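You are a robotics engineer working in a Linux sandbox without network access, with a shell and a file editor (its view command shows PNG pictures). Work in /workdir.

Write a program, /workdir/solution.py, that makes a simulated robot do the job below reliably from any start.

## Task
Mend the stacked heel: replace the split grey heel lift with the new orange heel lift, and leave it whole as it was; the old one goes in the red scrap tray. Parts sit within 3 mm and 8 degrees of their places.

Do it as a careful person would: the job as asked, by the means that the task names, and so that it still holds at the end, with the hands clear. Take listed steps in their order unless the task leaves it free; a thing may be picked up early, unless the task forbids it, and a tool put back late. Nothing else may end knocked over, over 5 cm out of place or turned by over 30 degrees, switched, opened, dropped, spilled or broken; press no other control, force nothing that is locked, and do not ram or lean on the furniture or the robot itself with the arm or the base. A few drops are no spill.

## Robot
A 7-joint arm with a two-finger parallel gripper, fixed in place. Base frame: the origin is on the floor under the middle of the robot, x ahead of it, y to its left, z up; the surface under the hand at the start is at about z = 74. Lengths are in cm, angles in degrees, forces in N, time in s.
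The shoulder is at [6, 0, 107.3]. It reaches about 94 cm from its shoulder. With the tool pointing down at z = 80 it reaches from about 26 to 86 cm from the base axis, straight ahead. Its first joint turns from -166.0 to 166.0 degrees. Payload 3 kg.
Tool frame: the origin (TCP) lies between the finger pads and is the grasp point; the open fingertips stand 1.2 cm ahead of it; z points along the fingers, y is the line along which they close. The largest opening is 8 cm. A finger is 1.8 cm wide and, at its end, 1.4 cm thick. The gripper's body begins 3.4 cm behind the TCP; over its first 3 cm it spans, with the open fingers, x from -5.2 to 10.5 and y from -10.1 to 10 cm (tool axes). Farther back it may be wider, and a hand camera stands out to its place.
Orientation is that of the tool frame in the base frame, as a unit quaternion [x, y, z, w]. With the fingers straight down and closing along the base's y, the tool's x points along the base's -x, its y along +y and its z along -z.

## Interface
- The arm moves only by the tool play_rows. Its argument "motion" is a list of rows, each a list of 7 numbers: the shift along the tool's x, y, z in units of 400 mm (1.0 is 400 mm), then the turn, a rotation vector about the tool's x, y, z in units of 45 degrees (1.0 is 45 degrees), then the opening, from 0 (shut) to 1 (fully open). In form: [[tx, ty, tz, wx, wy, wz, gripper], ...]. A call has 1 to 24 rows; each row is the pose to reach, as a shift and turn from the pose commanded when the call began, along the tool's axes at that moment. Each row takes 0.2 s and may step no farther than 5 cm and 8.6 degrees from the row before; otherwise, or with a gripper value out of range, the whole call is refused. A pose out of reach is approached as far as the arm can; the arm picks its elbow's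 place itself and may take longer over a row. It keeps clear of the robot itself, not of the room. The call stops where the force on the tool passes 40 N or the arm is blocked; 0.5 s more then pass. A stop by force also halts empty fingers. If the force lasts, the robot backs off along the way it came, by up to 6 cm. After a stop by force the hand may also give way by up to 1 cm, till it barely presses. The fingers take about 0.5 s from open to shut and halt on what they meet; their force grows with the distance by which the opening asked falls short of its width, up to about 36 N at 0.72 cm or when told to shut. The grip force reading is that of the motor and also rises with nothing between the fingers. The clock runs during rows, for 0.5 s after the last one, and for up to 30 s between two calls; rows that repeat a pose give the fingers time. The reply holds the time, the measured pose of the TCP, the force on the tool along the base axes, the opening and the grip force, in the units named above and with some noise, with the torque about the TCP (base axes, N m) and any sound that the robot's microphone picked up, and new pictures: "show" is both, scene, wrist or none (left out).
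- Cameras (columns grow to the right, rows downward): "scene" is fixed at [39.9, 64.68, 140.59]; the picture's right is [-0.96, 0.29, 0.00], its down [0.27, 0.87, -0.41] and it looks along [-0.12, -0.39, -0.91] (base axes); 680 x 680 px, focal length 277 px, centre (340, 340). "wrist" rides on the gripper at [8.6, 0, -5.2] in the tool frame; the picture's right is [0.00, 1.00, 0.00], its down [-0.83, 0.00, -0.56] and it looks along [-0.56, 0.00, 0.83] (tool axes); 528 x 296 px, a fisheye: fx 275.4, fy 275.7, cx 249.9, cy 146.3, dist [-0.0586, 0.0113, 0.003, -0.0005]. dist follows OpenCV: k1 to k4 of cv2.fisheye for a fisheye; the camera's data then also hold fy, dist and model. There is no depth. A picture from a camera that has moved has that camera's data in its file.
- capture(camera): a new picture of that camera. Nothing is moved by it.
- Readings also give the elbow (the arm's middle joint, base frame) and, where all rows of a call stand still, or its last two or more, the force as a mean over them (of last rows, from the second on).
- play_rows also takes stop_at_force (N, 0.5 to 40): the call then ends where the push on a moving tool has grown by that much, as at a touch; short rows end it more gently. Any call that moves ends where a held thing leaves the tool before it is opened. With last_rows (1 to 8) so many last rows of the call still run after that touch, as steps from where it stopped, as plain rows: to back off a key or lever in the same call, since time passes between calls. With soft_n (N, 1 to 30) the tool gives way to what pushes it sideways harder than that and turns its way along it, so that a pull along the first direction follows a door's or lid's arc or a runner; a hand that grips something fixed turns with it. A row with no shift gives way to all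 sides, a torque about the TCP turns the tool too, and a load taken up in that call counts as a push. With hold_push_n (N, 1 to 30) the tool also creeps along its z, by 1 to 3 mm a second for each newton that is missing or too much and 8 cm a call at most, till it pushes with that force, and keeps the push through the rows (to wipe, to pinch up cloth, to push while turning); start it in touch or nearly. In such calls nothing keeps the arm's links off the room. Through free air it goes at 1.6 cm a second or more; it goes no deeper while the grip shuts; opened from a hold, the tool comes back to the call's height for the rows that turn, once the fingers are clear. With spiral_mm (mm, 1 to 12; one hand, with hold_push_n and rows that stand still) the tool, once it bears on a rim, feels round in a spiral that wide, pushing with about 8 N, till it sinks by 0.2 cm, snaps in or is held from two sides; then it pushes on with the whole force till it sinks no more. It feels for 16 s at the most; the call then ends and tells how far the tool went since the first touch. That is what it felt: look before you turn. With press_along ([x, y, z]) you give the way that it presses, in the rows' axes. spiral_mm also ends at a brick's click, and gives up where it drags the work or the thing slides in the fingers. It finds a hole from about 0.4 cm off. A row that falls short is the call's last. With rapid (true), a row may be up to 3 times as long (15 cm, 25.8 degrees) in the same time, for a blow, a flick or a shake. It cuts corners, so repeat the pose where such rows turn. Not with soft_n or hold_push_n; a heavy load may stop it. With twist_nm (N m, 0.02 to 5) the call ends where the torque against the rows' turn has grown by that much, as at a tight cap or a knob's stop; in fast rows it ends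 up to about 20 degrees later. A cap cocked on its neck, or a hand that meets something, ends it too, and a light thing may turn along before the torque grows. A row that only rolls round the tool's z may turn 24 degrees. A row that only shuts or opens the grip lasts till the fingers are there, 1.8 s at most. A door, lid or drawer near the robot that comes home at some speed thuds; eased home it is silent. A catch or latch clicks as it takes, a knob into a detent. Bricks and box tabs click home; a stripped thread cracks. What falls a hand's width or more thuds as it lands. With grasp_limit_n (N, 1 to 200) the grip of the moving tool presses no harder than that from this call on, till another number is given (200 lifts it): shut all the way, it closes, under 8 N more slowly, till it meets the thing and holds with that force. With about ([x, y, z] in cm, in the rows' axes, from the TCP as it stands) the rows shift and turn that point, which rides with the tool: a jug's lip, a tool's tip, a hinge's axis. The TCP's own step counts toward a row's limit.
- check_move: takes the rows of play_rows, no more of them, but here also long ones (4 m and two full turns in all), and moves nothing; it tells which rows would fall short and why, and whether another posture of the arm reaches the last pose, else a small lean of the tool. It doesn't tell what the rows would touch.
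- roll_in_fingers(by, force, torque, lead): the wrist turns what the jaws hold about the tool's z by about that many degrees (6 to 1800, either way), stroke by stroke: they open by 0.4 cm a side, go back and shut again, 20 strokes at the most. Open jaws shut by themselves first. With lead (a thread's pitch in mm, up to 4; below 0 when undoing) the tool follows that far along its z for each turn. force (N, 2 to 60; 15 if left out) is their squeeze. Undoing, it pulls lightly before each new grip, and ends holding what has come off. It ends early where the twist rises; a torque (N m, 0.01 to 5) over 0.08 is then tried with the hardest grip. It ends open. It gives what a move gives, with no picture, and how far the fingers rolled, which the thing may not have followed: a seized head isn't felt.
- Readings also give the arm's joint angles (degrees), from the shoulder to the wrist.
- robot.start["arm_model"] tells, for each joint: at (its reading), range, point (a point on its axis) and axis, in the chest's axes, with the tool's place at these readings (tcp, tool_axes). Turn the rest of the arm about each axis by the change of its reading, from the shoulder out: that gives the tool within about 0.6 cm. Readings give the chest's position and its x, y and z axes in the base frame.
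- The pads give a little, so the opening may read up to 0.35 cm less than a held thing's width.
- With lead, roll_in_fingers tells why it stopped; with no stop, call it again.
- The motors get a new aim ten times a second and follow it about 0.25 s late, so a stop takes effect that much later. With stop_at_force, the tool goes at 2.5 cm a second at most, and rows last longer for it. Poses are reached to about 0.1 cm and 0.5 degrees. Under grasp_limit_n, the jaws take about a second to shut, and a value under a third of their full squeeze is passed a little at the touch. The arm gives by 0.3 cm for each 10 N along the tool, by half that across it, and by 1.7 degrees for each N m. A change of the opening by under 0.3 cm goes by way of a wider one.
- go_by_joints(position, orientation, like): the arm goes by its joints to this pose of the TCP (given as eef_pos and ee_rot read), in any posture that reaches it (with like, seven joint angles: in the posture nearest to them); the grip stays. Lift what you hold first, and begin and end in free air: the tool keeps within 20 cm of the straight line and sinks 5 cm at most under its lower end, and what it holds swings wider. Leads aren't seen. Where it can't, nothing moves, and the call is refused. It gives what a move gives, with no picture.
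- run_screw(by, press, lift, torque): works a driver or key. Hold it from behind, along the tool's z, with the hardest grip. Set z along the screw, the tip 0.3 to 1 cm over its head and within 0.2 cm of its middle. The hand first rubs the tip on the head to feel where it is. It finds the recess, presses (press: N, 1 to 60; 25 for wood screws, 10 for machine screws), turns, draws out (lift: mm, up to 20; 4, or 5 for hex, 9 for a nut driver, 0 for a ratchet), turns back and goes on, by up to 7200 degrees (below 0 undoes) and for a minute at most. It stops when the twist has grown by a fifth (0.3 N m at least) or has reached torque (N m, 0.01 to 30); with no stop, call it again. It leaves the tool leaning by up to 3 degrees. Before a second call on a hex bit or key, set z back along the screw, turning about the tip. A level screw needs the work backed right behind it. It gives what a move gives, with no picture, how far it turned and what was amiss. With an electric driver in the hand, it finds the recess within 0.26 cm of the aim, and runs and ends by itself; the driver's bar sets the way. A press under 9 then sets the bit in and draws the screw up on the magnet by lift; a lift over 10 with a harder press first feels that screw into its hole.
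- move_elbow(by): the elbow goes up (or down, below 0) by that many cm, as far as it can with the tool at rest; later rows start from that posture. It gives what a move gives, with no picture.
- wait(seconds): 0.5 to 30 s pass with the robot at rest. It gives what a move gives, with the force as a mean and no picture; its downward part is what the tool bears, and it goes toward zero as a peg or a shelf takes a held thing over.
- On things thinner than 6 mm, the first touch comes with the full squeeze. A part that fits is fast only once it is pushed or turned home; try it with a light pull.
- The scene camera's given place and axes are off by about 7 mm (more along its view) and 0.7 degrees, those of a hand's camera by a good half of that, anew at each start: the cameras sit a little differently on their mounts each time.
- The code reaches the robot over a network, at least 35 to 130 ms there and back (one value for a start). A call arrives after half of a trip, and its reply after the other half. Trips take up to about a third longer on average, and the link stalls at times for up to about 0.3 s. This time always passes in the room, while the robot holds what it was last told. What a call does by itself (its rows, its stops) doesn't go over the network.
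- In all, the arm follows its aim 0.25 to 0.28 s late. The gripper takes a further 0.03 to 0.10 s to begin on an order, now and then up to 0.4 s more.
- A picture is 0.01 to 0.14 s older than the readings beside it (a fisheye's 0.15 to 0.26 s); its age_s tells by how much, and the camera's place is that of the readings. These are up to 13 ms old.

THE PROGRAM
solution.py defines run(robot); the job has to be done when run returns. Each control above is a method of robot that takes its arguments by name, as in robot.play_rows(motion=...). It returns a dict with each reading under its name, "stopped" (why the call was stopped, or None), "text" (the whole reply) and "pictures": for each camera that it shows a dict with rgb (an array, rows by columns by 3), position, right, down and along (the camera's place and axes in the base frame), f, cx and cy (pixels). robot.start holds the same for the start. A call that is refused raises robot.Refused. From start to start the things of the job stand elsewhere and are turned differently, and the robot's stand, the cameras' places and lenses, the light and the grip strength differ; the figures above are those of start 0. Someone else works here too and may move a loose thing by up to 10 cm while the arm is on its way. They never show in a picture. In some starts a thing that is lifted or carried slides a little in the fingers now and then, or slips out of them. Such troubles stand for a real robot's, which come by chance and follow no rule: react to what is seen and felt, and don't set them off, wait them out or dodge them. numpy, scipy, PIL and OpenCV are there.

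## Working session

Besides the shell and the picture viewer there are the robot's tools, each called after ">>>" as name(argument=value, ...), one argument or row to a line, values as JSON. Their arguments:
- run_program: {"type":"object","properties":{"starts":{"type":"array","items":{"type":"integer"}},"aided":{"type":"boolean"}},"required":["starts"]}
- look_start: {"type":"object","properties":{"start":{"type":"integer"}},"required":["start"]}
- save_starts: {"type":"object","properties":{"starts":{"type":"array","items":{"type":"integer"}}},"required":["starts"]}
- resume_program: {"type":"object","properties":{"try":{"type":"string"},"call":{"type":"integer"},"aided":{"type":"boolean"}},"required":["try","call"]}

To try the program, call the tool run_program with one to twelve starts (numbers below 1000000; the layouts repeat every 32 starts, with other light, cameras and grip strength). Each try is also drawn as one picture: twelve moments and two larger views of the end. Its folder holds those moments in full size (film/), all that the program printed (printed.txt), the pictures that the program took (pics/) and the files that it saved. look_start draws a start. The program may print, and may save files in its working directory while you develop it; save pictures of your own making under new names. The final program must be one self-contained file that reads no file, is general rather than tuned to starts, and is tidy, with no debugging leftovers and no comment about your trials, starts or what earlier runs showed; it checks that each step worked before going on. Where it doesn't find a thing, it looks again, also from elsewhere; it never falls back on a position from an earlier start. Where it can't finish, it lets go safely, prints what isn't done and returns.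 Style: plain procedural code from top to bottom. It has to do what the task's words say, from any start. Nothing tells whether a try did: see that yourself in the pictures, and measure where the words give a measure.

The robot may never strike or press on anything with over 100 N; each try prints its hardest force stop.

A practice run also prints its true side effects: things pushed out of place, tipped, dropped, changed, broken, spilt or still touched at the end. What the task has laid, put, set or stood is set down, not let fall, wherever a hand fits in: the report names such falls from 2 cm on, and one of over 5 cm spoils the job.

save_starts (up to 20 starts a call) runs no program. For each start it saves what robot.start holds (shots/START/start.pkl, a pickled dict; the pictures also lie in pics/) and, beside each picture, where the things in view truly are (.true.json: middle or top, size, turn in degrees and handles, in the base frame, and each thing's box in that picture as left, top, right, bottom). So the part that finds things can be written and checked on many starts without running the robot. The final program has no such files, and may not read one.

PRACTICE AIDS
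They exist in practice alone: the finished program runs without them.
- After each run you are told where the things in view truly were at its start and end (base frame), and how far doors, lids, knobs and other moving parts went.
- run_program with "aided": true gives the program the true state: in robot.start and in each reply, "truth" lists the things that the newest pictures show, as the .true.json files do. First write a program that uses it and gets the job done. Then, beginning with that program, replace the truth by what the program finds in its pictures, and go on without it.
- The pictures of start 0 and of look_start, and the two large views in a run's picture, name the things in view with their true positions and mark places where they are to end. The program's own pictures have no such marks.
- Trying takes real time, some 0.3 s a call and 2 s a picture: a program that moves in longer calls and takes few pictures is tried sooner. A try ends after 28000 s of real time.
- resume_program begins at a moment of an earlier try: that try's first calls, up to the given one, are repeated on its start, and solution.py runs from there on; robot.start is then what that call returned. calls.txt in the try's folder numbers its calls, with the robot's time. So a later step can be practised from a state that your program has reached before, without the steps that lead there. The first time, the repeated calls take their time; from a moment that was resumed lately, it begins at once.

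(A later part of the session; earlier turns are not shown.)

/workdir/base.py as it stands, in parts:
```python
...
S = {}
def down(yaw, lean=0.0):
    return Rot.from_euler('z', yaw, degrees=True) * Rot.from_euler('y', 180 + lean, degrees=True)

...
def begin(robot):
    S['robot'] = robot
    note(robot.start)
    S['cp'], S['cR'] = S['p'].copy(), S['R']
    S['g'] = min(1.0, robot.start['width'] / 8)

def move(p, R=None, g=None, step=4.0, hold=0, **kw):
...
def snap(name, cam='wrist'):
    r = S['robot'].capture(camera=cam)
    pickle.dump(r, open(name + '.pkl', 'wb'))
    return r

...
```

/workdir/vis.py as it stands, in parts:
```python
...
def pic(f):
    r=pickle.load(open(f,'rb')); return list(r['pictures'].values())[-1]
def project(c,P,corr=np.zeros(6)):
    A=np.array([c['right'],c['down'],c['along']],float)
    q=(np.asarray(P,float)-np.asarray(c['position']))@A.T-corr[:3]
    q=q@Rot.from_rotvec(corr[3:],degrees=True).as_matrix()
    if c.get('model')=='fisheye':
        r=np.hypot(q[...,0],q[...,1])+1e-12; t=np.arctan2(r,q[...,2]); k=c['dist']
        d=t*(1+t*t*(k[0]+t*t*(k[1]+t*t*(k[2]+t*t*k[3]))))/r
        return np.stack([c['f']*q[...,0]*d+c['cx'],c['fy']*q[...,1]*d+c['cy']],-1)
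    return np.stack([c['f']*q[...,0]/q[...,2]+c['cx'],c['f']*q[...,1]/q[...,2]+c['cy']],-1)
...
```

View /workdir/v/a.png

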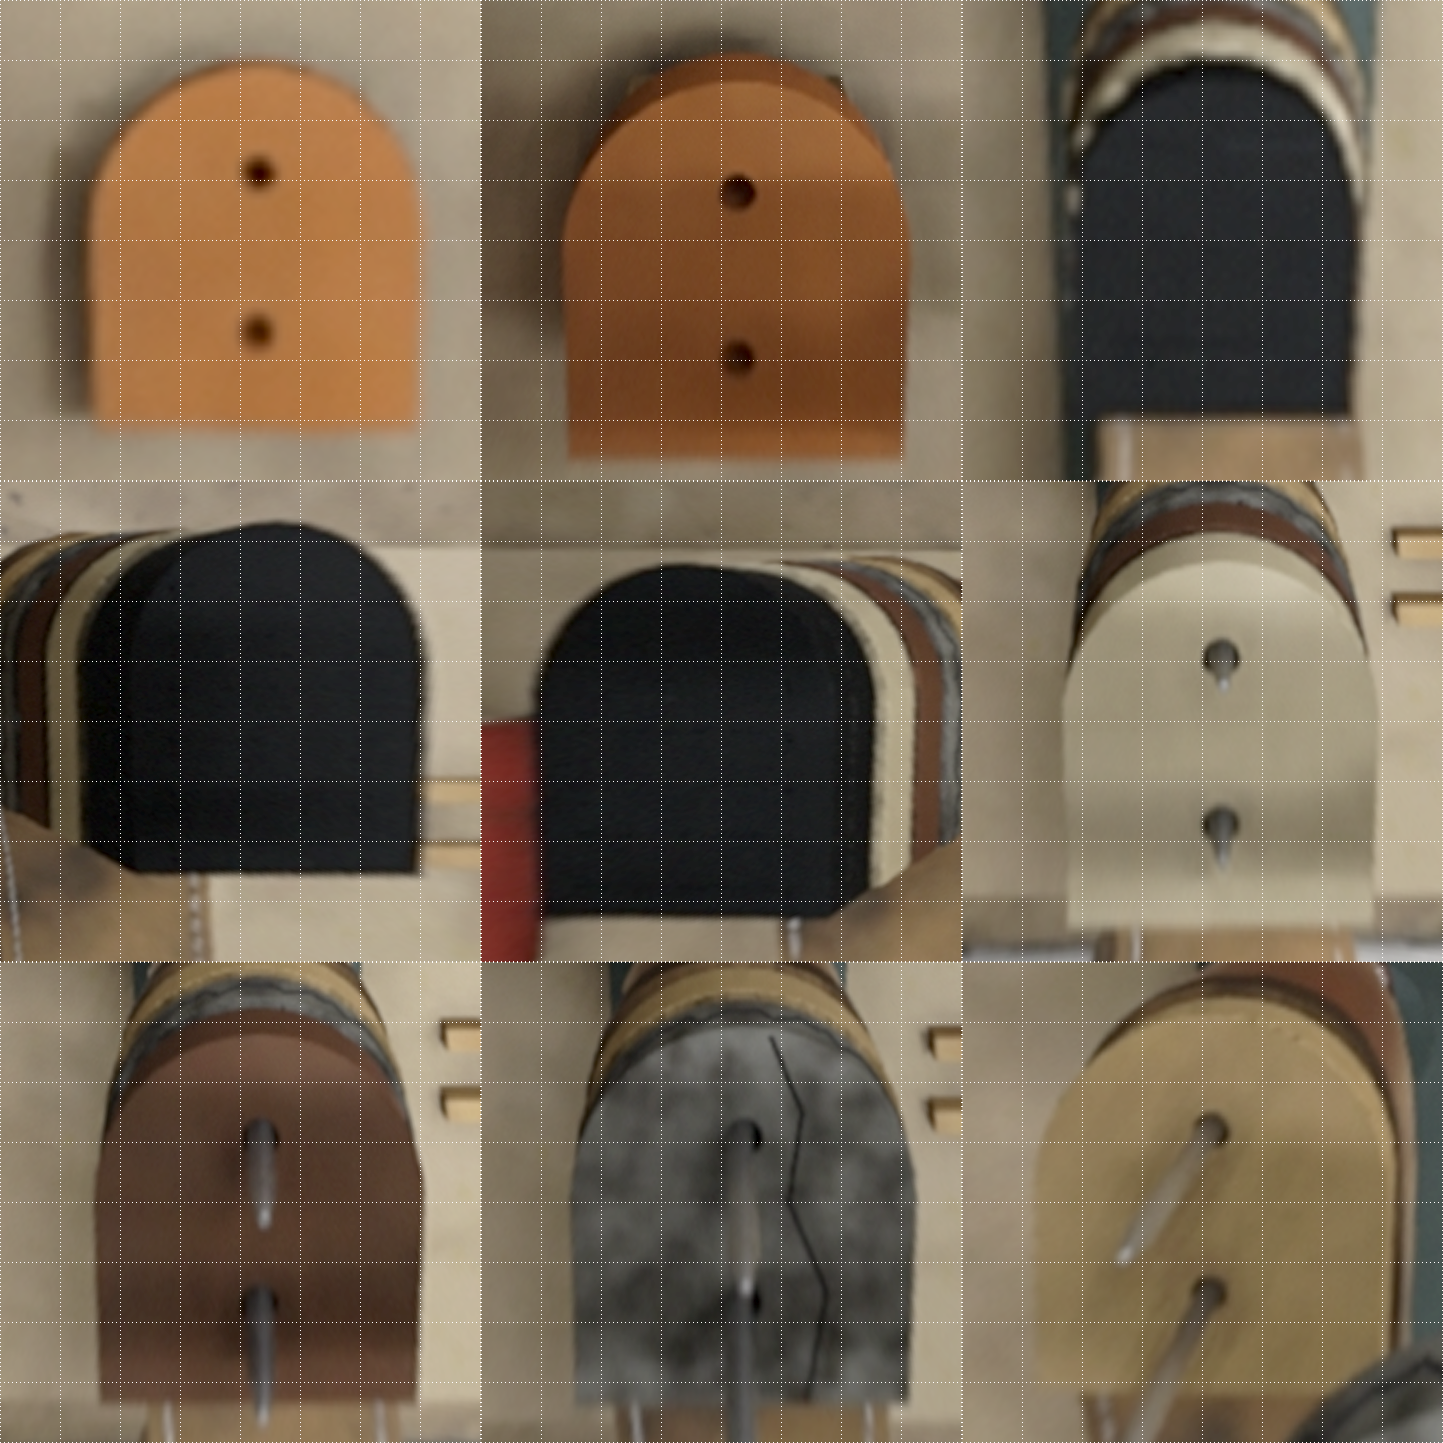

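```bash
cd /workdir; cat > fit0.py <<'EOF'
from vis import *
from scipy.optimize import least_squares
from scipy.ndimage import map_coordinates, gaussian_filter1d
def outl(sh):
    B,F,h,ax,k=sh[:5]
    a=np.linspace(-np.pi/2,np.pi/2,41)[1:-1]; X0=B+ax
    P=[np.c_[X0-ax*np.cos(a),h*np.sin(a)]]; N=[np.c_[-np.cos(a)/ax,np.sin(a)/h]]
    t=np.linspace(0,1,14)[1:-1]
    for s in(-1,1):
        P.append(np.c_[X0+(F-X0)*t,s*h*(1-(1-k)*t)]); N.append(np.tile([h*(1-k)/(F-X0),s],(len(t),1)))
    t=np.linspace(-.88,.88,20); P.append(np.c_[F+0*t,h*k*t]); N.append(np.tile([1.,0],(20,1)))
    P=np.vstack(P);N=np.vstack(N); return P,N/np.linalg.norm(N,axis=1)[:,None]
def model(sh,pose,c,holes,th):
    P,N=outl(sh); R=Rot.from_euler('z',pose[3],degrees=True); t=pose[:3]
    P3=np.c_[P,0*P[:,0]]; N3=np.c_[N,0*P[:,0]]
    C=R.inv().apply(c['position']-t); d=C-P3; face=(N3*d).sum(1)/np.linalg.norm(d,axis=1)
    a=np.arange(12)*np.pi/6; n=np.c_[np.cos(a),np.sin(a),0*a]
    H=np.vstack([n*sh[6]+[s*sh[5],0,0] for s in(-1,1)])
    pts=np.vstack([P3,P3-[0,0,th],H]); nn=np.vstack([N3,N3,n,n])
    ok=np.r_[(face<0.02)|(face>0.3),face>0.3,np.full(24,holes>0)]
    if holes==2: ok[-24:]&=np.tile(n[:,0]<0.1,2)
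    if th>0.8: ok[:len(P)]&=face<0.02
    return R.apply(pts)+t,R.apply(np.cross([0,0,1],nn)),ok
def find(c,uv,nn,reach):
    im=c['rgb'].astype(float); s=np.arange(-reach-2,reach+2.01,.25); tt=np.c_[-nn[:,1],nn[:,0]]
    pr=0
    for o in(-1,0,1):
        q=uv[:,None]+s[None,:,None]*nn[:,None]+o*tt[:,None]
        pr=pr+np.stack([map_coordinates(im[...,k],[q[...,1],q[...,0]],order=1,mode='nearest') for k in range(3)],-1)/3
    g=np.linalg.norm(gaussian_filter1d(pr,3,axis=1,order=1),axis=2)*4
    gg=g*(np.abs(s)<=reach); i=gg.argmax(1); r=np.arange(len(i))
    a,b,cc=g[r,i-1],g[r,i],g[r,i+1]; pk=(b>=a)&(b>=cc)
    return s[i]+.25*np.clip(.5*(a-cc)/(a-2*b+cc-1e-9),-1,1),b*pk
if __name__=='__main__':
  a='runs/003_start0/';b='runs/004_start0/'
  SH={'rubber':[-2.55,3.05,2.35,2.35,.96],'cream':[-2.7,3.05,2.5,2.5,.96],'brown':[-2.75,3.05,2.6,2.6,.96],'grey':[-2.85,3.05,2.75,2.75,.96],'beige':[-2.95,3.05,2.85,2.85,.96],'orange':[-2.85,3.05,2.75,2.75,.96]}
  names=list(SH)
  poses={'r':[40.4,46.1,89.7,45],'c':[40.4,46.1,88.8,45],'b':[40.4,46.1,88.1,45],'g':[40.4,46.1,87.4,45],'e':[40.4,46.1,86.7,45],'o':[58.05,39.75,76.4,45],'b2':[25.3,73.5,76.4,46],'r2':[35.95,62.65,76.6,45],'c2':[30.7,68.3,76.4,45]}
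  pn=list(poses)
  V=[(a+x,'rubber','r',0) for x in 'abcd']+[(b+'p0a','rubber','r',0),(b+'p1a','cream','c',2),(b+'p2a','brown','b',2),(b+'p3a','grey','g',2),(b+'q2','beige','e',2)]+[(a+x,'orange','o',1) for x in 'efg']+[(b+'p2e','brown','b2',1),(b+'p0e','rubber','r2',0),(b+'p1e','cream','c2',1),(b+'p2e','cream','c2',1),(b+'p1e','rubber','r2',0)]
  V=[(pic(f+'.pkl'),s,p,h) for f,s,p,h in V]
  x0=np.r_[0.08,0,.55,0,0,0,1.3,.28,np.concatenate([SH[n] for n in names]),np.concatenate([poses[n] for n in pn])]
  sig=np.r_[[1]*6,.2,.1,[.3,.3,.3,.5,.05]*6,[.5,.5,.03,2]*len(pn)]
  def un(x,s,p): return np.r_[x[8+5*names.index(s):][:5],x[6:8]],x[38+4*pn.index(p):][:4]
  x=x0.copy()
  for reach in(6,5,4,3,2,2):
    obs=[]
    for c,s,p,h in V:
        P,T,ok=model(*un(x,s,p),c,h,.9 if s=='rubber' else .7); uv=project(c,P,x[:6]); t=project(c,P+.01*T,x[:6])-uv; t/=np.linalg.norm(t,axis=1)[:,None]; n=np.c_[t[:,1],-t[:,0]]
        d,g=find(c,uv,n,reach); ok=ok&(g>2)&(uv[:,1]<293)
        obs.append((uv+d[:,None]*n,n,ok))
    def res(x,sp=False):
        o=[]
        for (c,s,p,h),(q,n,ok) in zip(V,obs):
            P,T,_=model(*un(x,s,p),c,h,.9 if s=='rubber' else .7); o.append(((project(c,P,x[:6])-q)*n).sum(1)[ok]/.4)
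        return o if sp else np.r_[np.concatenate(o),(x-x0)/sig]
    x=least_squares(res,x,loss='cauchy',max_nfev=8).x
  np.set_printoptions(suppress=True,precision=3)
  print(x[:8]); print([round(float(np.median(abs(r))*.4),2) for r in res(x,True)])
  for i,n in enumerate(names): s=x[8+5*i:][:5]; print(n,s,'L',round(s[1]-s[0],2),'W',round(2*s[2],2))
  for i,n in enumerate(pn): print(n,x[38+4*i:][:4])
  ims=[]
  for c,s,p,h in V[:16]:
    P,T,ok=model(*un(x,s,p),c,h,.9 if s=='rubber' else .7); uv=project(c,P,x[:6]); m=uv.mean(0).astype(int)
    im=cv2.warpAffine(c['rgb'][...,::-1].copy(),np.array([[2.6,0,220-2.6*m[0]],[0,2.6,200-2.6*m[1]]]),(440,400),flags=cv2.INTER_CUBIC)
    for q in uv[ok]: im[int(round(np.clip(200+2.6*(q[1]-m[1]),0,399))),int(round(np.clip(220+2.6*(q[0]-m[0]),0,439)))]=(0,255,0)
    ims.append(im)
  cv2.imwrite('v/a.png',np.vstack([np.hstack(ims[i:i+4]) for i in (0,4,8,12)]))
EOF
time python3 fit0.py
```

```text
[ 0.169  0.416  0.316  0.653 -0.566  1.13   1.263  0.008]
[1.13, 0.32, 0.31, 0.29, 0.6, 0.42, 0.69, 0.45, 0.16, 0.22, 0.19, 0.27, 0.21, 0.97, 0.26, 0.43, 0.45]
rubber [-2.597  3.325  2.581  2.145  0.955] L 5.92 W 5.16
cream [-2.449  3.122  2.468  2.423  0.969] L 5.57 W 4.94
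brown [-2.946  3.035  2.715  3.064  0.95 ] L 5.98 W 5.43
grey [-2.989  3.275  2.934  2.615  0.927] L 6.26 W 5.87
beige [-2.858  3.333  2.909  2.889  0.956] L 6.19 W 5.82
orange [-3.143  3.016  2.528  3.173  0.953] L 6.16 W 5.06
r [40.662 46.356 90.2   43.909]
c [40.29  45.813 89.501 44.099]
b [40.589 46.085 88.546 43.842]
g [40.829 46.48  87.405 44.102]
e [40.428 46.437 86.707 42.801]
o [58.071 39.943 76.893 43.556]
b2 [25.29  73.783 77.012 43.752]
r2 [35.802 62.804 77.269 43.771]
c2 [30.546 68.45  76.82  44.389]
real	0m45.611s
user	0m48.131s
sys	0m0.284s
```

View /workdir/v/a.png

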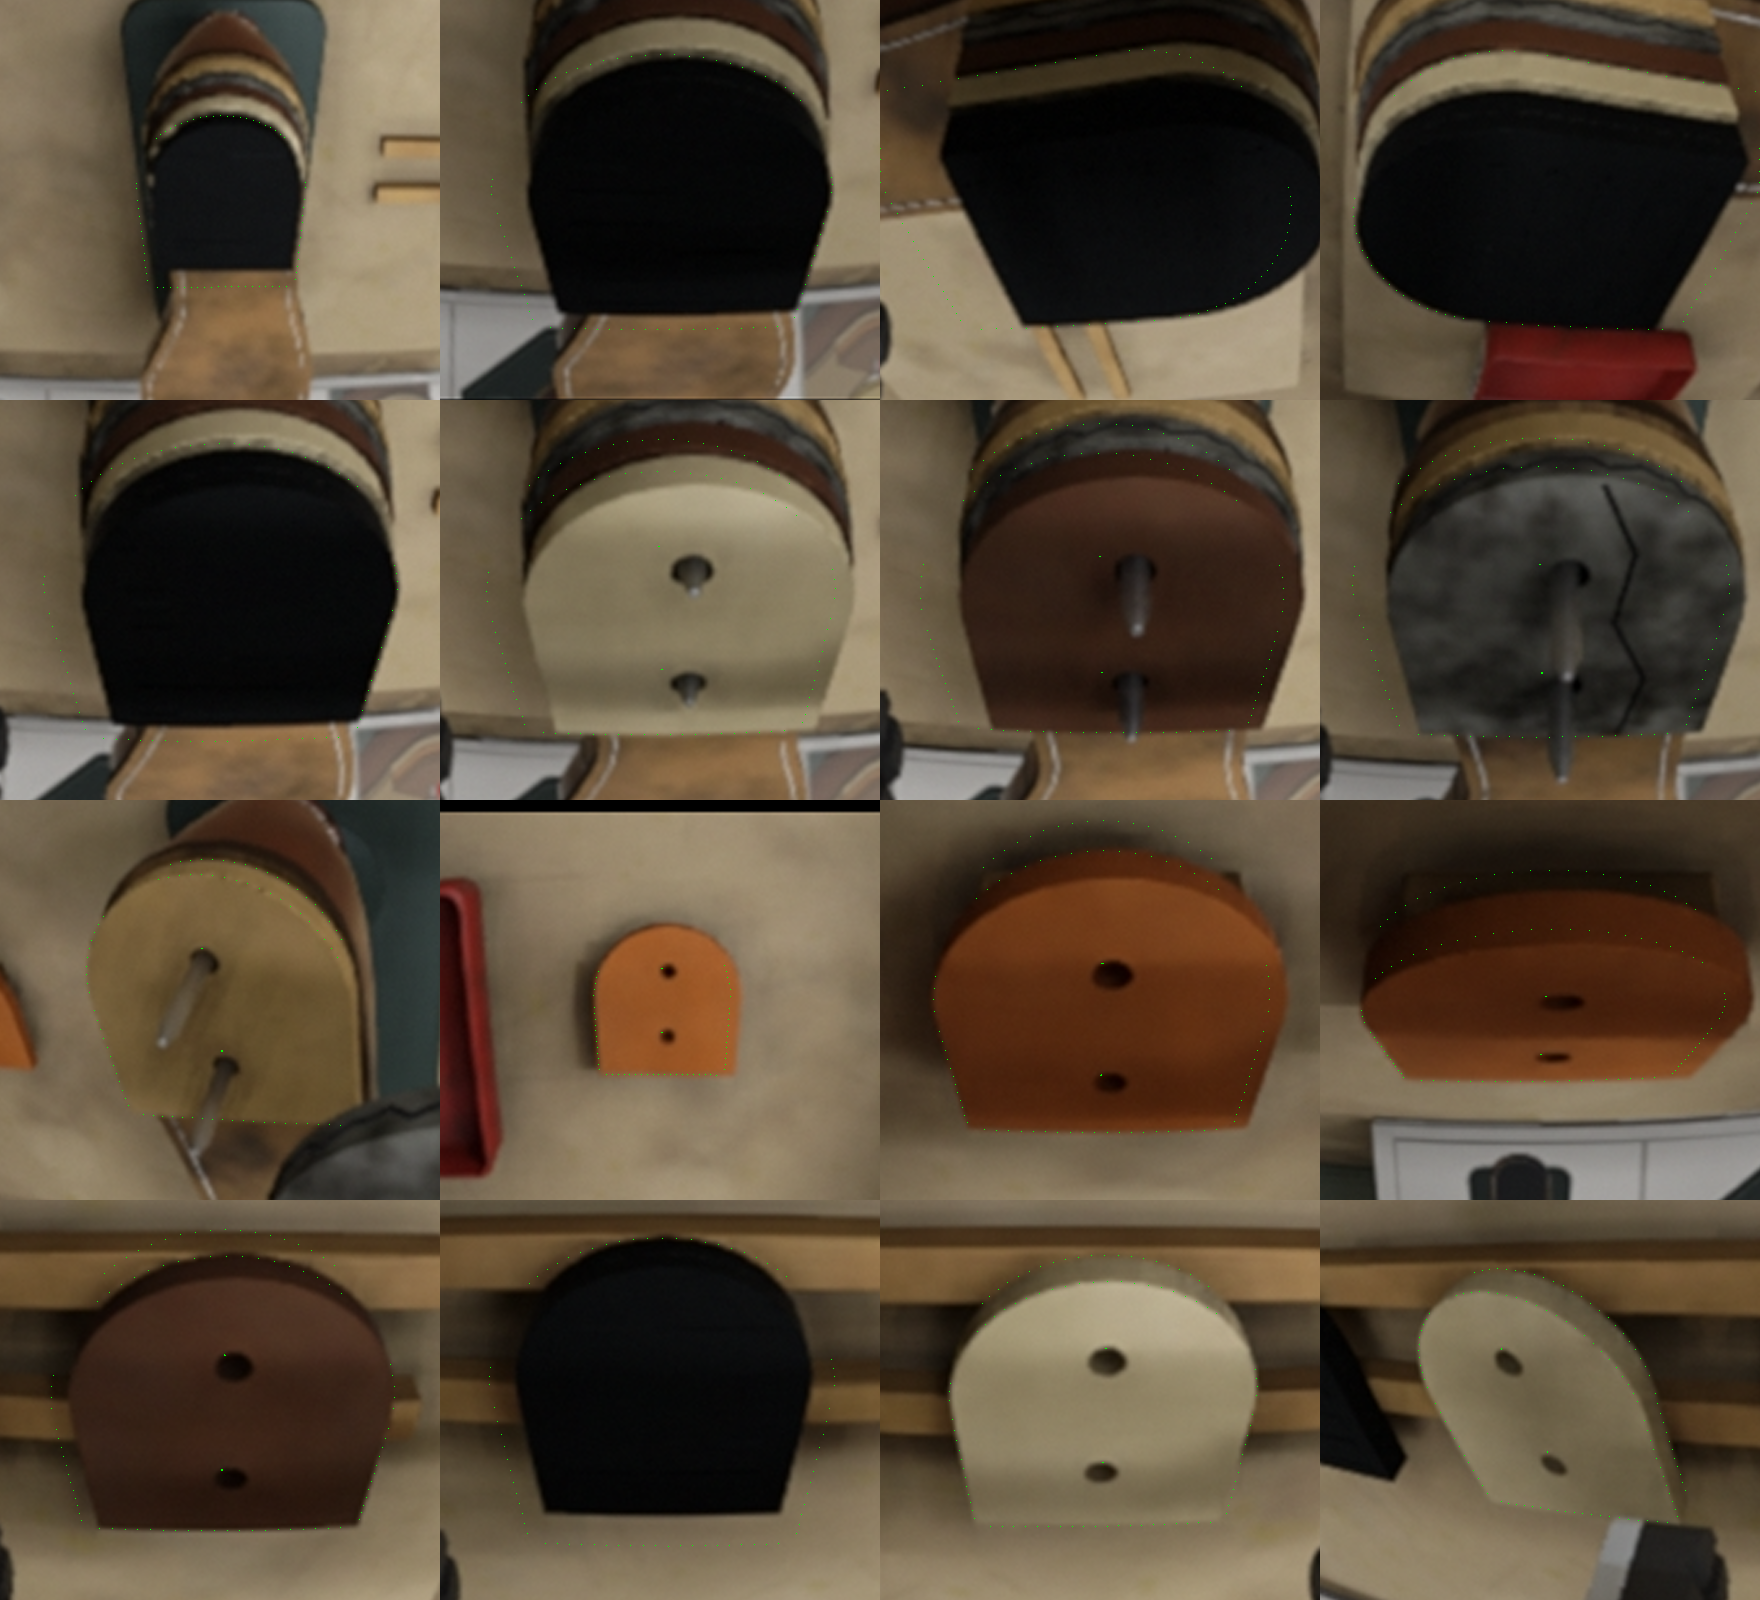

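```bash
cd /workdir; python3 - <<'EOF'
import re
s=open('fit0.py').read()
s=s.replace("  x=x0.copy()\n","""  x=x0.copy()
  best=[]
  pre=[]
  for c,s,p,h in V:
    P,T,ok=model(*un(x,s,p),c,h,.9 if s=='rubber' else .7)
    im=cv2.GaussianBlur(np.sqrt(c['rgb'].astype(np.float32)),(0,0),1.5); G=np.sqrt((cv2.Sobel(im,-1,1,0)**2+cv2.Sobel(im,-1,0,1)**2).sum(2))/8
    pre.append((c,P[ok],np.minimum(G,.5)))
  for a_ in np.arange(-.7,.5,.05):
   for b_ in np.arange(-.6,.6,.05):
    for c_ in np.arange(0,1,.1):
      k=np.array([a_,b_,c_,0,0,0]); sc=0
      for c,P,G in pre[:12]:
        uv=np.rint(project(c,P,k)).astype(int); sc+=G[uv[:,1].clip(0,295),uv[:,0].clip(0,527)].mean()
      best.append((sc,a_,b_,c_))
  print(max(best)); x[:3]=max(best)[1:]
""").replace("for reach in(6,5,4,3,2,2)","for reach in(4,3,2,2,2)").replace("[1]*6,.2,.1,","[1]*6,.1,.03,").replace("max_nfev=8","max_nfev=12,x_scale=sig")
open('fit0.py','w').write(s)
EOF
time python3 fit0.py
```

```text
(np.float32(5.6249285), np.float64(-0.2999999999999996), np.float64(-0.24999999999999967), np.float64(0.30000000000000004))
[-0.207 -0.191  0.299 -0.166 -0.326  1.461  1.314  0.281]
[0.18, 0.1, 0.17, 0.12, 0.31, 0.18, 0.13, 0.14, 0.14, 1.32, 0.32, 0.4, 0.18, 0.24, 0.21, 0.35, 0.24]
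rubber [-2.523  2.914  2.325  2.299  0.954] L 5.44 W 4.65
cream [-2.776  2.902  2.471  2.429  0.964] L 5.68 W 4.94
brown [-2.941  2.957  2.645  2.664  0.96 ] L 5.9 W 5.29
grey [-3.091  3.153  2.855  2.838  0.964] L 6.24 W 5.71
beige [-3.15   2.96   2.833  2.823  0.964] L 6.11 W 5.67
orange [-3.039  2.93   2.717  2.579  0.961] L 5.97 W 5.43
r [40.418 46.026 89.959 43.223]
c [40.504 46.135 88.953 43.591]
b [40.584 46.232 88.102 43.323]
g [40.681 46.411 87.173 43.41 ]
e [40.466 46.147 86.707 42.644]
o [58.24  39.852 76.488 43.303]
b2 [25.507 73.716 76.548 43.751]
r2 [35.855 62.403 76.608 43.583]
c2 [30.752 68.168 76.551 43.329]
real	1m5.910s
user	1m10.844s
sys	0m0.236s
```

View /workdir/v/a.png

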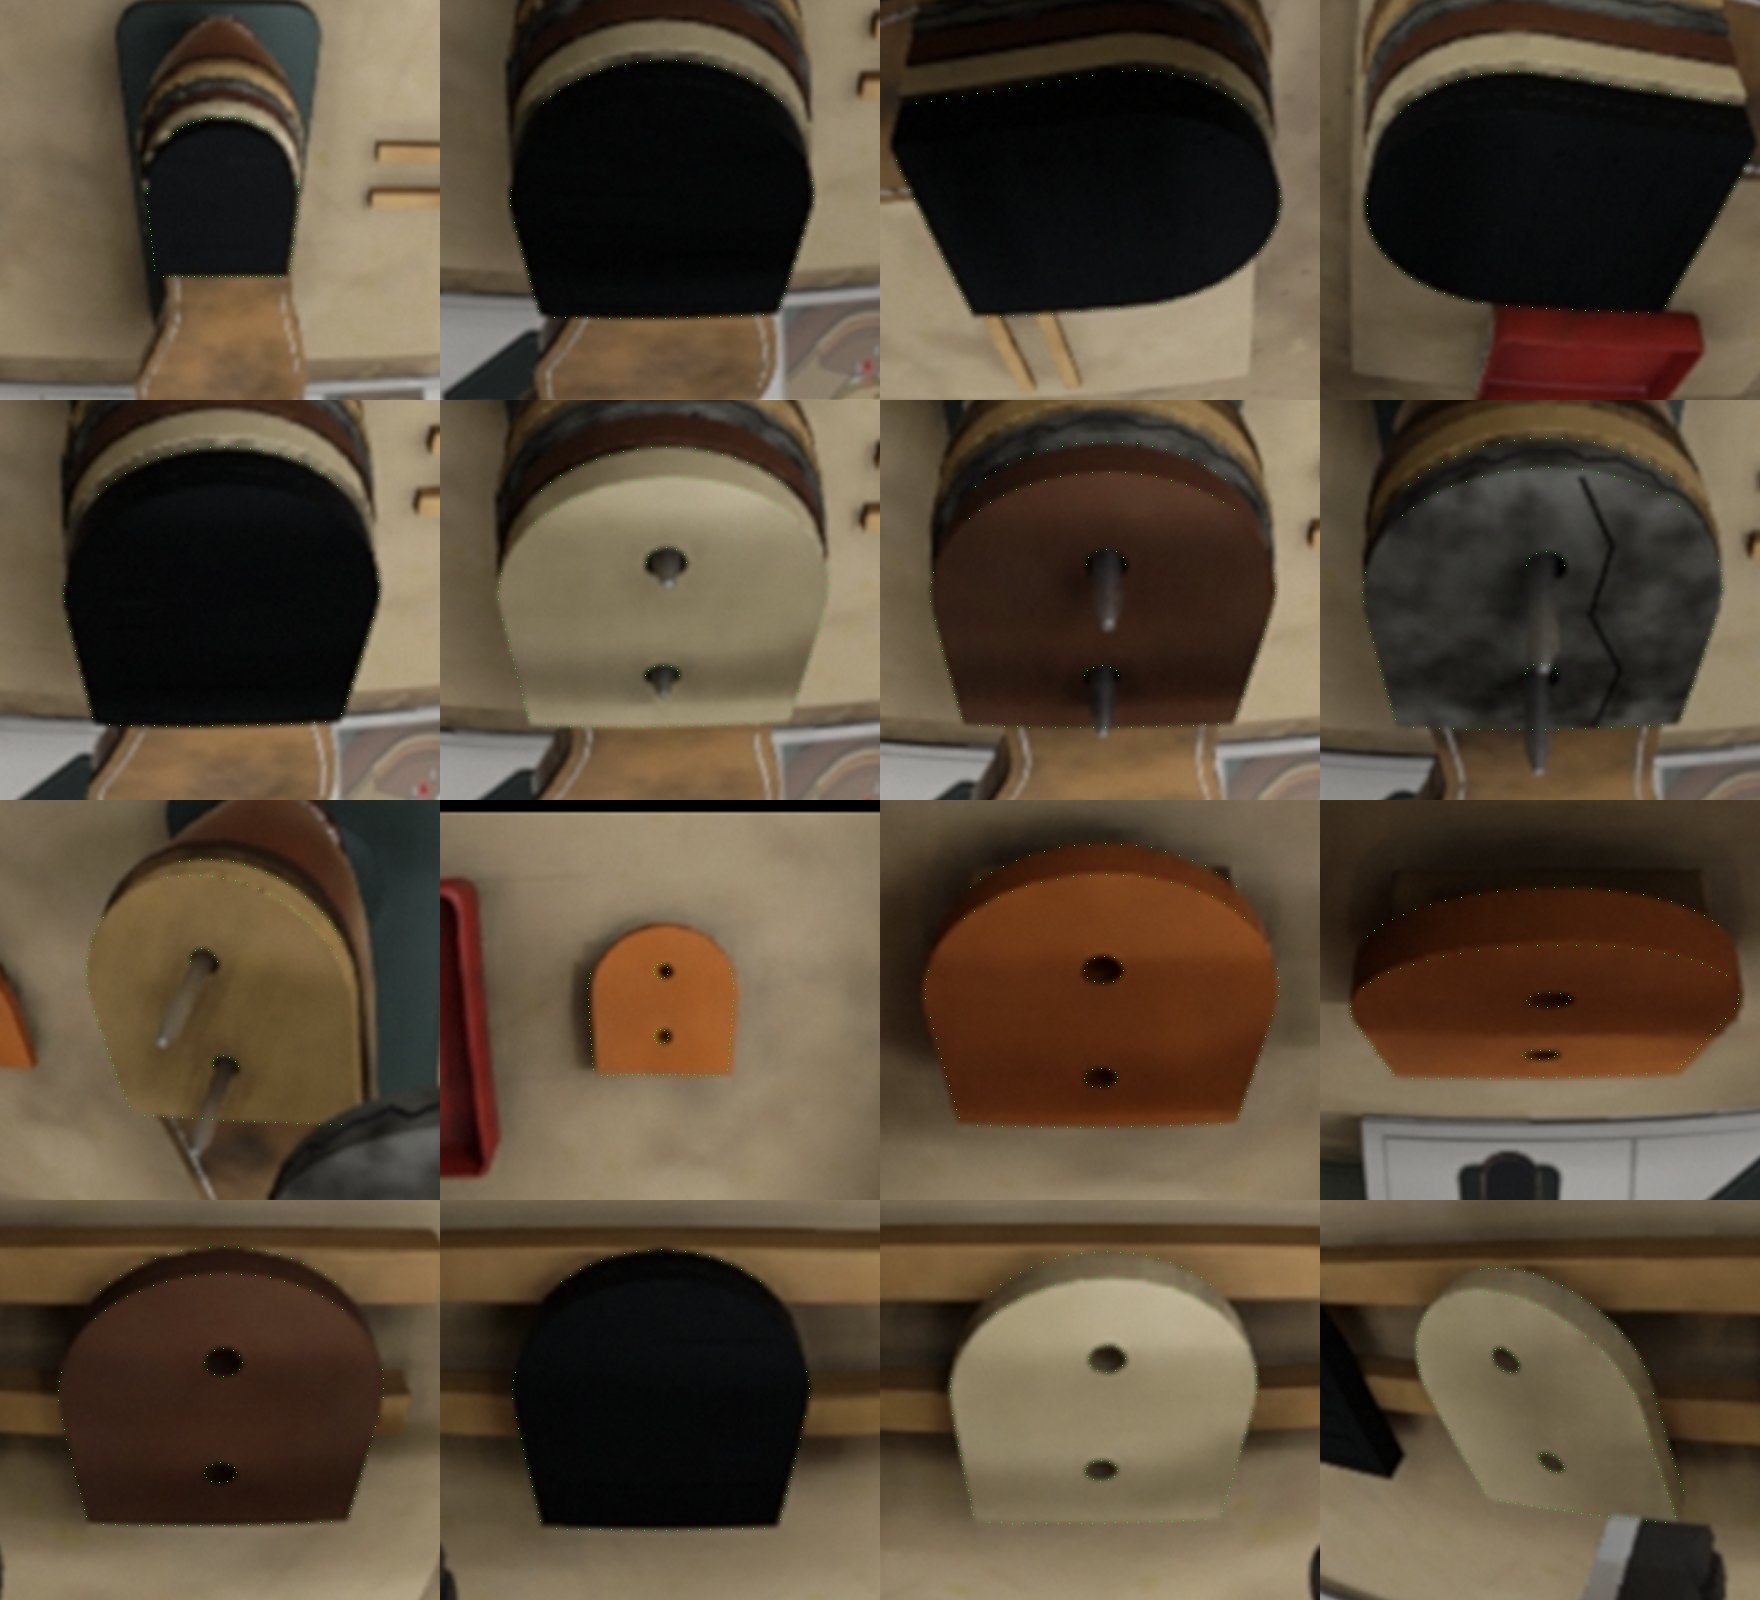

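```bash
cd /workdir; python3 - <<'EOF'
s=open('fit0.py').read()
i=s.index("  best=[]"); j=s.index("  for reach in")
s=s[:i]+"  x[:3]=-.3,-.25,.3\n"+s[j:]
s=s.replace("""    x=least_squares(res,x,loss='cauchy',max_nfev=12,x_scale=sig).x
""","""    r=res(x); J=np.array([(res(x+1e-4*e)-r)/1e-4 for e in np.eye(len(x))]).T; dx=0*x
    for it in range(15):
        w=1/(1+((r+J@dx)/(reach/1.5))**2); w[-len(x):]=1
        dx=-np.linalg.solve(J.T@(w[:,None]*J),J.T@(w*r))
    x=x+dx
""").replace("for reach in(4,3,2,2,2)","for reach in(4,4,3,3,2,2,2)").replace("[.5,.5,.03,2]","[.5,.5,.01,2]").replace("ok=ok&(g>2)&(uv[:,1]<293)","ok=ok&(g>2)&(uv[:,1]<291)")
open('fit0.py','w').write(s)
EOF
time python3 fit0.py
```

```text
[-0.168 -0.311  0.376 -0.105 -0.547  1.278  1.308  0.282]
[0.61, 0.12, 0.14, 0.1, 0.38, 0.21, 0.21, 0.19, 0.13, 0.33, 0.41, 0.39, 0.24, 0.64, 0.24, 0.52, 0.13]
rubber [-2.554  2.93   2.337  2.332  0.955] L 5.48 W 4.67
cream [-2.784  2.894  2.472  2.452  0.961] L 5.68 W 4.94
brown [-2.906  2.926  2.614  2.575  0.962] L 5.83 W 5.23
grey [-3.011  2.924  2.718  2.694  0.964] L 5.93 W 5.44
beige [-3.122  2.92   2.816  2.823  0.964] L 6.04 W 5.63
orange [-3.014  2.925  2.708  2.497  0.958] L 5.94 W 5.42
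r [40.42  46.03  89.759 43.356]
c [40.459 46.098 88.807 43.615]
b [40.464 46.113 88.058 43.298]
g [40.399 46.115 87.398 43.452]
e [40.343 46.071 86.7   42.775]
o [58.15  39.795 76.375 43.201]
b2 [25.435 73.648 76.437 43.829]
r2 [35.787 62.371 76.548 43.851]
c2 [30.71  68.12  76.42  43.421]
real	0m12.897s
user	0m13.690s
sys	0m0.172s
```

```bash
cd /workdir; cat > body.py <<'EOF'
def run(robot):
    begin(robot)
    T = {t['name']: t for t in robot.start['truth']}
    top = T['rubber top piece']; yaw = top['yaw']
    c = np.array(top['centre']); R = down(yaw)
    u = np.array([np.cos(np.radians(yaw)), np.sin(np.radians(yaw)), 0]); v = np.array([-u[1], u[0], 0]); z = np.array([0, 0, 1.])
    move([S['p'][0], S['p'][1], 108], R)
    move(c + 18 * z - 6*u, R, hold=3); snap('over')
    views = [(0,0,12,0,0),(4,0,10,0,0),(0,7,6,0,0),(0,-7,6,0,0),(0,0,3,0,0),(-3,0,6,0,0),(0,0,3,60,0),(0,0,3,-60,0),(0,0,4,0,-20),(0,0,4,0,20),(3,0,4,0,0)]
    for tag, o in (('r', c), ('o', np.array(T['new orange heel lift']['centre']))):
        move([o[0], o[1], 100], R)
        for i, (a, b, h, y, l) in enumerate(views):
            if tag == 'o': b *= .5; h += 2; y *= .5
            move(o + a * u + b * v + h * z, down(yaw + y, l), hold=3)
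            print(tag, i, (S['p'] - S['cp']).round(2), S['r']['stopped'], S['r']['joint angles'][3])
            snap(f'{tag}{i}')
        move([o[0], o[1], 100], R)
    for a, b, h in [(0,12,77),(0,19,77),(8,14,77),(8,21,77),(0,-12,77),(0,-20,77),(0,-28,77),(9,-29,77),(14,-29,77),(18,-17,77),(9,-38,77),(9,-29,95)]:
        q = c + a * u + b * v; q[2] = h
        d = S['cR'].inv().apply(q - S['cp']) / 40
        print(a, b, round(np.hypot(q[0]-6, q[1]),1), robot.check_move(motion=[[*map(float, d), 0, 0, 0, 1]])['text'][:260])
EOF
cat base.py body.py > solution.py
```

```text
(no output)
```

>>> run_program(
  starts=[0,13],
  aided=true,
)

```text
start 0: the program ran to its end; ended at 58 s after 63 calls; force stops 0; side effects: none; picture: runs/005_start0/film.png
truly, at the start (base frame, cm): beige heel lift middle [40.4, 46.1, 86.3], turned 45.0 degrees; new orange heel lift middle [58.1, 39.8, 76.0], turned 45.0 degrees; brown heel lift middle [40.5, 46.2, 87.7], turned 45.0 degrees; cream heel lift middle [40.5, 46.2, 88.4], turned 45.0 degrees; rubber top piece middle [40.6, 46.3, 89.3], turned 45.0 degrees; split grey heel lift middle [40.4, 46.1, 87.0], turned 45.0 degrees; scrap top [67.3, 32.0, 75.3], turned -45.0 degrees; heeling stand middle [46.8, 52.5, 82.1], turned 45.0 degrees; heel board middle [46.8, 52.5, 74.8], turned -45.0 degrees
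truly, at the end (base frame, cm): beige heel lift middle [40.4, 46.1, 86.3], turned 45.0 degrees; new orange heel lift middle [58.1, 39.8, 76.0], turned 45.0 degrees; brown heel lift middle [40.5, 46.2, 87.7], turned 45.0 degrees; cream heel lift middle [40.5, 46.2, 88.4], turned 45.0 degrees; rubber top piece middle [40.6, 46.3, 89.3], turned 45.0 degrees; split grey heel lift middle [40.4, 46.1, 87.0], turned 45.0 degrees; scrap top [67.3, 32.0, 75.3], turned -45.0 degrees; heeling stand middle [46.8, 52.5, 82.1], turned 45.0 degrees; red scrap tray middle [67.3, 32.0, 76.3], turned -45.0 degrees; heel board middle [46.8, 52.5, 74.8], turned -45.0 degrees; heel leaflet middle [67.4, 69.8, 87.3], turned -44.0 degrees
r 0 [-0.03  0.22 -0.34] None 116.4
r 1 [-0.17 -0.05 -0.14] None 109.0
r 2 [-0.03  0.22 -0.18] None 116.2
r 3 [ 0.04  0.33 -0.05] None 120.3
r 4 [0.05 0.03 0.01] None 120.5
r 5 [ 0.05  0.21 -0.05] None 125.6
r 6 [ 0.1  -0.06  0.06] None 120.6
r 7 [ 0.   -0.06  0.02] None 120.7
r 8 [0.09 0.   0.03] None 134.6
r 9 [ 0.02 -0.05 -0.02] None 102.1
r 10 [ 0.09 -0.07 -0.11] None 113.8
o 0 [-0.09  0.21  0.08] None 102.4
o 1 [-0.2   0.18  0.06] None 91.8
o 2 [0.08 0.13 0.1 ] None 103.2
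o 3 [ 0.13 -0.05 -0.03] None 100.9
o 4 [ 0.04  0.08 -0.02] None 101.8
o 5 [-0.01  0.13 -0.02] None 109.9
o 6 [0.02 0.12 0.04] None 101.9
o 7 [ 0.07 -0.09  0.03] None 101.7
o 8 [-0.01  0.12  0.06] None 115.9
o 9 [ 0.04  0.03 -0.01] None 79.9
o 10 [ 0.2   0.01 -0.01] None 93.5
0 12 60.7 every row is in reach
0 19 63.4 every row is in reach
8 14 68.9 every row is in reach
8 21 71.5 every row is in reach
0 -12 57.3 every row is in reach
0 -20 58.4 every row is in reach
0 -28 60.5 every row is in reach
9 -29 69.4 every row is in reach
14 -29 74.2 every row is in reach
18 -17 75.7 every row is in reach
9 -38 72.6 every row is in reach
9 -29 69.4 every row is in reach

start 13: the program ran to its end; ended at 62 s after 63 calls; force stops 0; side effects: none; picture: runs/005_start13/film.png
truly, at the start (base frame, cm): beige heel lift middle [76.2, 24.0, 86.3], turned 0.0 degrees; new orange heel lift middle [84.2, 7.0, 76.0], turned 0.0 degrees; brown heel lift middle [76.3, 24.0, 87.7], turned 0.0 degrees; cream heel lift middle [76.4, 24.0, 88.4], turned 0.0 degrees; rubber top piece middle [76.4, 24.0, 89.3], turned 0.0 degrees; split grey heel lift middle [76.2, 24.0, 87.0], turned 0.0 degrees; scrap top [85.2, -5.0, 75.3], turned -90.0 degrees; yellow right-foot shoe last middle [39.0, -59.8, 107.4], turned 99.0 degrees
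truly, at the end (base frame, cm): beige heel lift middle [76.2, 24.0, 86.3], turned 0.0 degrees; new orange heel lift middle [84.2, 7.0, 76.0], turned 0.0 degrees; brown heel lift middle [76.3, 24.0, 87.7], turned 0.0 degrees; cream heel lift middle [76.4, 24.0, 88.4], turned 0.0 degrees; rubber top piece middle [76.4, 24.0, 89.3], turned 0.0 degrees; split grey heel lift middle [76.2, 24.0, 87.0], turned 0.0 degrees; scrap top [85.2, -5.0, 75.3], turned -90.0 degrees; heeling stand middle [85.2, 24.0, 82.1], turned 0.0 degrees; red scrap tray middle [85.2, -5.0, 76.3], turned -90.0 degrees; heel board middle [85.2, 24.0, 74.8], turned -90.0 degrees; heel leaflet middle [114.3, 16.4, 87.3], turned -91.0 degrees
r 0 [ 0.04 -0.07 -0.17] None 68.4
r 1 [-0.01  0.13  0.06] None 48.7
r 2 [0.06 0.12 0.15] None 60.5
r 3 [0.09 0.07 0.11] None 79.8
r 4 [ 0.02  0.22 -0.02] None 73.7
r 5 [0.06 0.05 0.14] None 82.9
r 6 [-0.01  0.14  0.05] None 73.3
r 7 [ 0.07  0.06 -0.02] None 74.2
r 8 [ 0.03  0.   -0.08] None 94.5
r 9 [-0.15  0.01 -0.15] None 29.5
r 10 [-0.12 -0.1   0.08] None 67.1
o 0 [-0.15  0.12  0.5 ] None 62.1
o 1 [-0.58  0.01  1.18] None 25.2
o 2 [-0.28 -0.32  0.71] None 61.8
o 3 [-0.36 -0.13  0.49] None 65.2
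o 4 [-0.15 -0.09  0.63] None 61.9
o 5 [-0.32 -0.09  0.33] None 76.7
o 6 [-0.15 -0.05  0.67] None 61.8
o 7 [-0.17 -0.05  0.71] None 62.6
o 8 [-0.25 -0.04  0.77] None 85.4
o 9 [-0.25 -0.12  0.73] None 31.8
o 10 [-0.4  -0.07  1.38] None 64.6
0 12 79.1 every row is in reach
0 19 82.5 every row is in reach
8 14 87.1 would fall short: row 1 (row 1: the arm is stretched; short by 7.1 cm and 0.0 degrees; no clear posture reaches the last pose from here)
8 21 90.4 would fall short: row 1 (row 1: the arm is stretched; short by 12.8 cm and 0.0 degrees; no clear posture reaches the last pose from here)
0 -12 71.4 every row is in reach
0 -20 70.5 every row is in reach
0 -28 70.5 every row is in reach
9 -29 79.6 every row is in reach
14 -29 84.5 would fall short: row 1 (row 1: the arm is stretched; short by 0.9 cm and 0.0 degrees; no clear posture reaches the last pose from here)
18 -17 88.7 would fall short: row 1 (row 1: the arm is stretched; short by 6.7 cm and 0.0 degrees; no clear posture reaches the last pose from here)
9 -38 80.6 every row is in reach
9 -29 79.6 every row is in reach
```

```bash
cd /workdir; d=$(ls -d runs/*|tail -1); echo $d; head -22 $d/printed.txt
```

```text
runs/005_start13
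r 0 [ 0.04 -0.07 -0.17] None 68.4
r 1 [-0.01  0.13  0.06] None 48.7
r 2 [0.06 0.12 0.15] None 60.5
r 3 [0.09 0.07 0.11] None 79.8
r 4 [ 0.02  0.22 -0.02] None 73.7
r 5 [0.06 0.05 0.14] None 82.9
r 6 [-0.01  0.14  0.05] None 73.3
r 7 [ 0.07  0.06 -0.02] None 74.2
r 8 [ 0.03  0.   -0.08] None 94.5
r 9 [-0.15  0.01 -0.15] None 29.5
r 10 [-0.12 -0.1   0.08] None 67.1
o 0 [-0.15  0.12  0.5 ] None 62.1
o 1 [-0.58  0.01  1.18] None 25.2
o 2 [-0.28 -0.32  0.71] None 61.8
o 3 [-0.36 -0.13  0.49] None 65.2
o 4 [-0.15 -0.09  0.63] None 61.9
o 5 [-0.32 -0.09  0.33] None 76.7
o 6 [-0.15 -0.05  0.67] None 61.8
o 7 [-0.17 -0.05  0.71] None 62.6
o 8 [-0.25 -0.04  0.77] None 85.4
o 9 [-0.25 -0.12  0.73] None 31.8
o 10 [-0.4  -0.07  1.38] None 64.6
```

```bash
cd /workdir; python3 -c "
from vis import *
np.set_printoptions(suppress=True,precision=2)
M=np.array([[0,1,0],[-.8268,0,-.5626],[-.5626,0,.8268]])
for s in (0,13):
  for n in ['r0','r1','r4','r8','r9','r10']+['o%d'%i for i in range(11)]:
    c=pic(f'runs/005_start{s}/{n}.pkl'); A=np.array([c['right'],c['down'],c['along']]); R=A.T@M
    print(s,n,R[:,2],np.degrees(np.arccos(-R[2,2])).round(2),c['position']-R@[8.65,0,-5.1])
"; sed -n 28,63p runs/005_start13/calls.txt | tr '\n' ';'
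```

```text
0 r0 [-0. -0. -1.] nan [ 40.55  46.41 100.98]
0 r1 [-0. -0. -1.] 0.36 [43.24 48.99 99.2 ]
0 r4 [-0. -0. -1.] nan [40.62 46.22 92.34]
0 r8 [ 0.24  0.24 -0.94] 19.79 [40.66 46.2  93.34]
0 r9 [-0.24 -0.24 -0.94] 19.94 [40.62 46.15 93.28]
0 r10 [-0.  0. -1.] nan [42.78 48.25 93.21]
0 o0 [-0.  0. -1.] nan [57.97 39.91 90.09]
0 o1 [-0.  0. -1.] nan [60.72 42.72 88.06]
0 o2 [-0.  0. -1.] nan [55.69 42.31 84.13]
0 o3 [-0.  0. -1.] nan [60.68 37.19 84.01]
0 o4 [-0.  0. -1.] nan [58.1  39.79 81.02]
0 o5 [-0.  0. -1.] nan [55.97 37.71 83.99]
0 o6 [-0.  0. -1.] nan [58.11 39.84 81.05]
0 o7 [-0.  0. -1.] nan [58.15 39.65 81.04]
0 o8 [ 0.24  0.24 -0.94] 19.82 [58.05 39.81 82.06]
0 o9 [-0.24 -0.24 -0.94] 19.9 [58.15 39.76 82.  ]
0 o10 [-0.  0. -1.] nan [60.4  41.85 82.  ]
13 r0 [-0.  0. -1.] nan [ 76.35  23.87 101.13]
13 r1 [-0. -0. -1.] nan [80.32 24.04 99.32]
13 r4 [-0. -0. -1.] nan [76.35 24.13 92.28]
13 r8 [ 0.34  0.   -0.94] 20.0 [76.32 23.91 93.19]
13 r9 [-0.29 -0.   -0.96] 16.8 [76.21 23.9  93.16]
13 r10 [ 0.05 -0.   -1.  ] 3.05 [79.2  23.82 93.37]
13 o0 [ 0.05 -0.   -1.  ] 3.03 [83.96  7.04 90.48]
13 o1 [ 0.06 -0.   -1.  ] 3.3 [87.54  6.91 89.16]
13 o2 [ 0.06  0.   -1.  ] 3.27 [83.83 10.1  84.68]
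13 o3 [ 0.06 -0.   -1.  ] 3.3 [83.76  3.29 84.49]
13 o4 [ 0.06  0.   -1.  ] 3.24 [83.98  6.82 81.61]
13 o5 [ 0.06 -0.   -1.  ] 3.38 [80.78  6.81 84.31]
13 o6 [ 0.06  0.   -1.  ] 3.21 [83.96  6.9  81.65]
13 o7 [ 0.06  0.   -1.  ] 3.54 [83.96  6.85 81.71]
13 o8 [ 0.4  -0.   -0.92] 23.27 [83.84  6.88 82.76]
13 o9 [-0.11 -0.   -0.99] 6.35 [83.87  6.81 82.7 ]
13 o10 [ 0.23 -0.   -0.97] 13.17 [86.7   6.86 83.38]
28 36.0 s play_rows;29 37.9 s play_rows;30 38.0 s capture;31 39.3 s play_rows;32 39.4 s capture;33 41.4 s play_rows;34 41.5 s capture;35 43.3 s play_rows;36 43.5 s capture;37 45.1 s play_rows;38 45.3 s capture;39 47.0 s play_rows;40 47.1 s capture;41 49.1 s play_rows;42 49.3 s capture;43 52.1 s play_rows;44 52.3 s capture;45 54.6 s play_rows;46 54.7 s capture;47 56.7 s play_rows;48 56.8 s capture;49 58.7 s play_rows;50 58.9 s capture;51 60.7 s play_rows;52 60.9 s check_move;53 61.0 s check_move;54 61.1 s check_move;55 61.2 s check_move;56 61.4 s check_move;57 61.5 s check_move;58 61.6 s check_move;59 61.9 s check_move;60 62.0 s check_move;61 62.1 s check_move;62 62.3 s check_move;63 62.4 s check_move;<string>:8: RuntimeWarning: invalid value encountered in arccos
```

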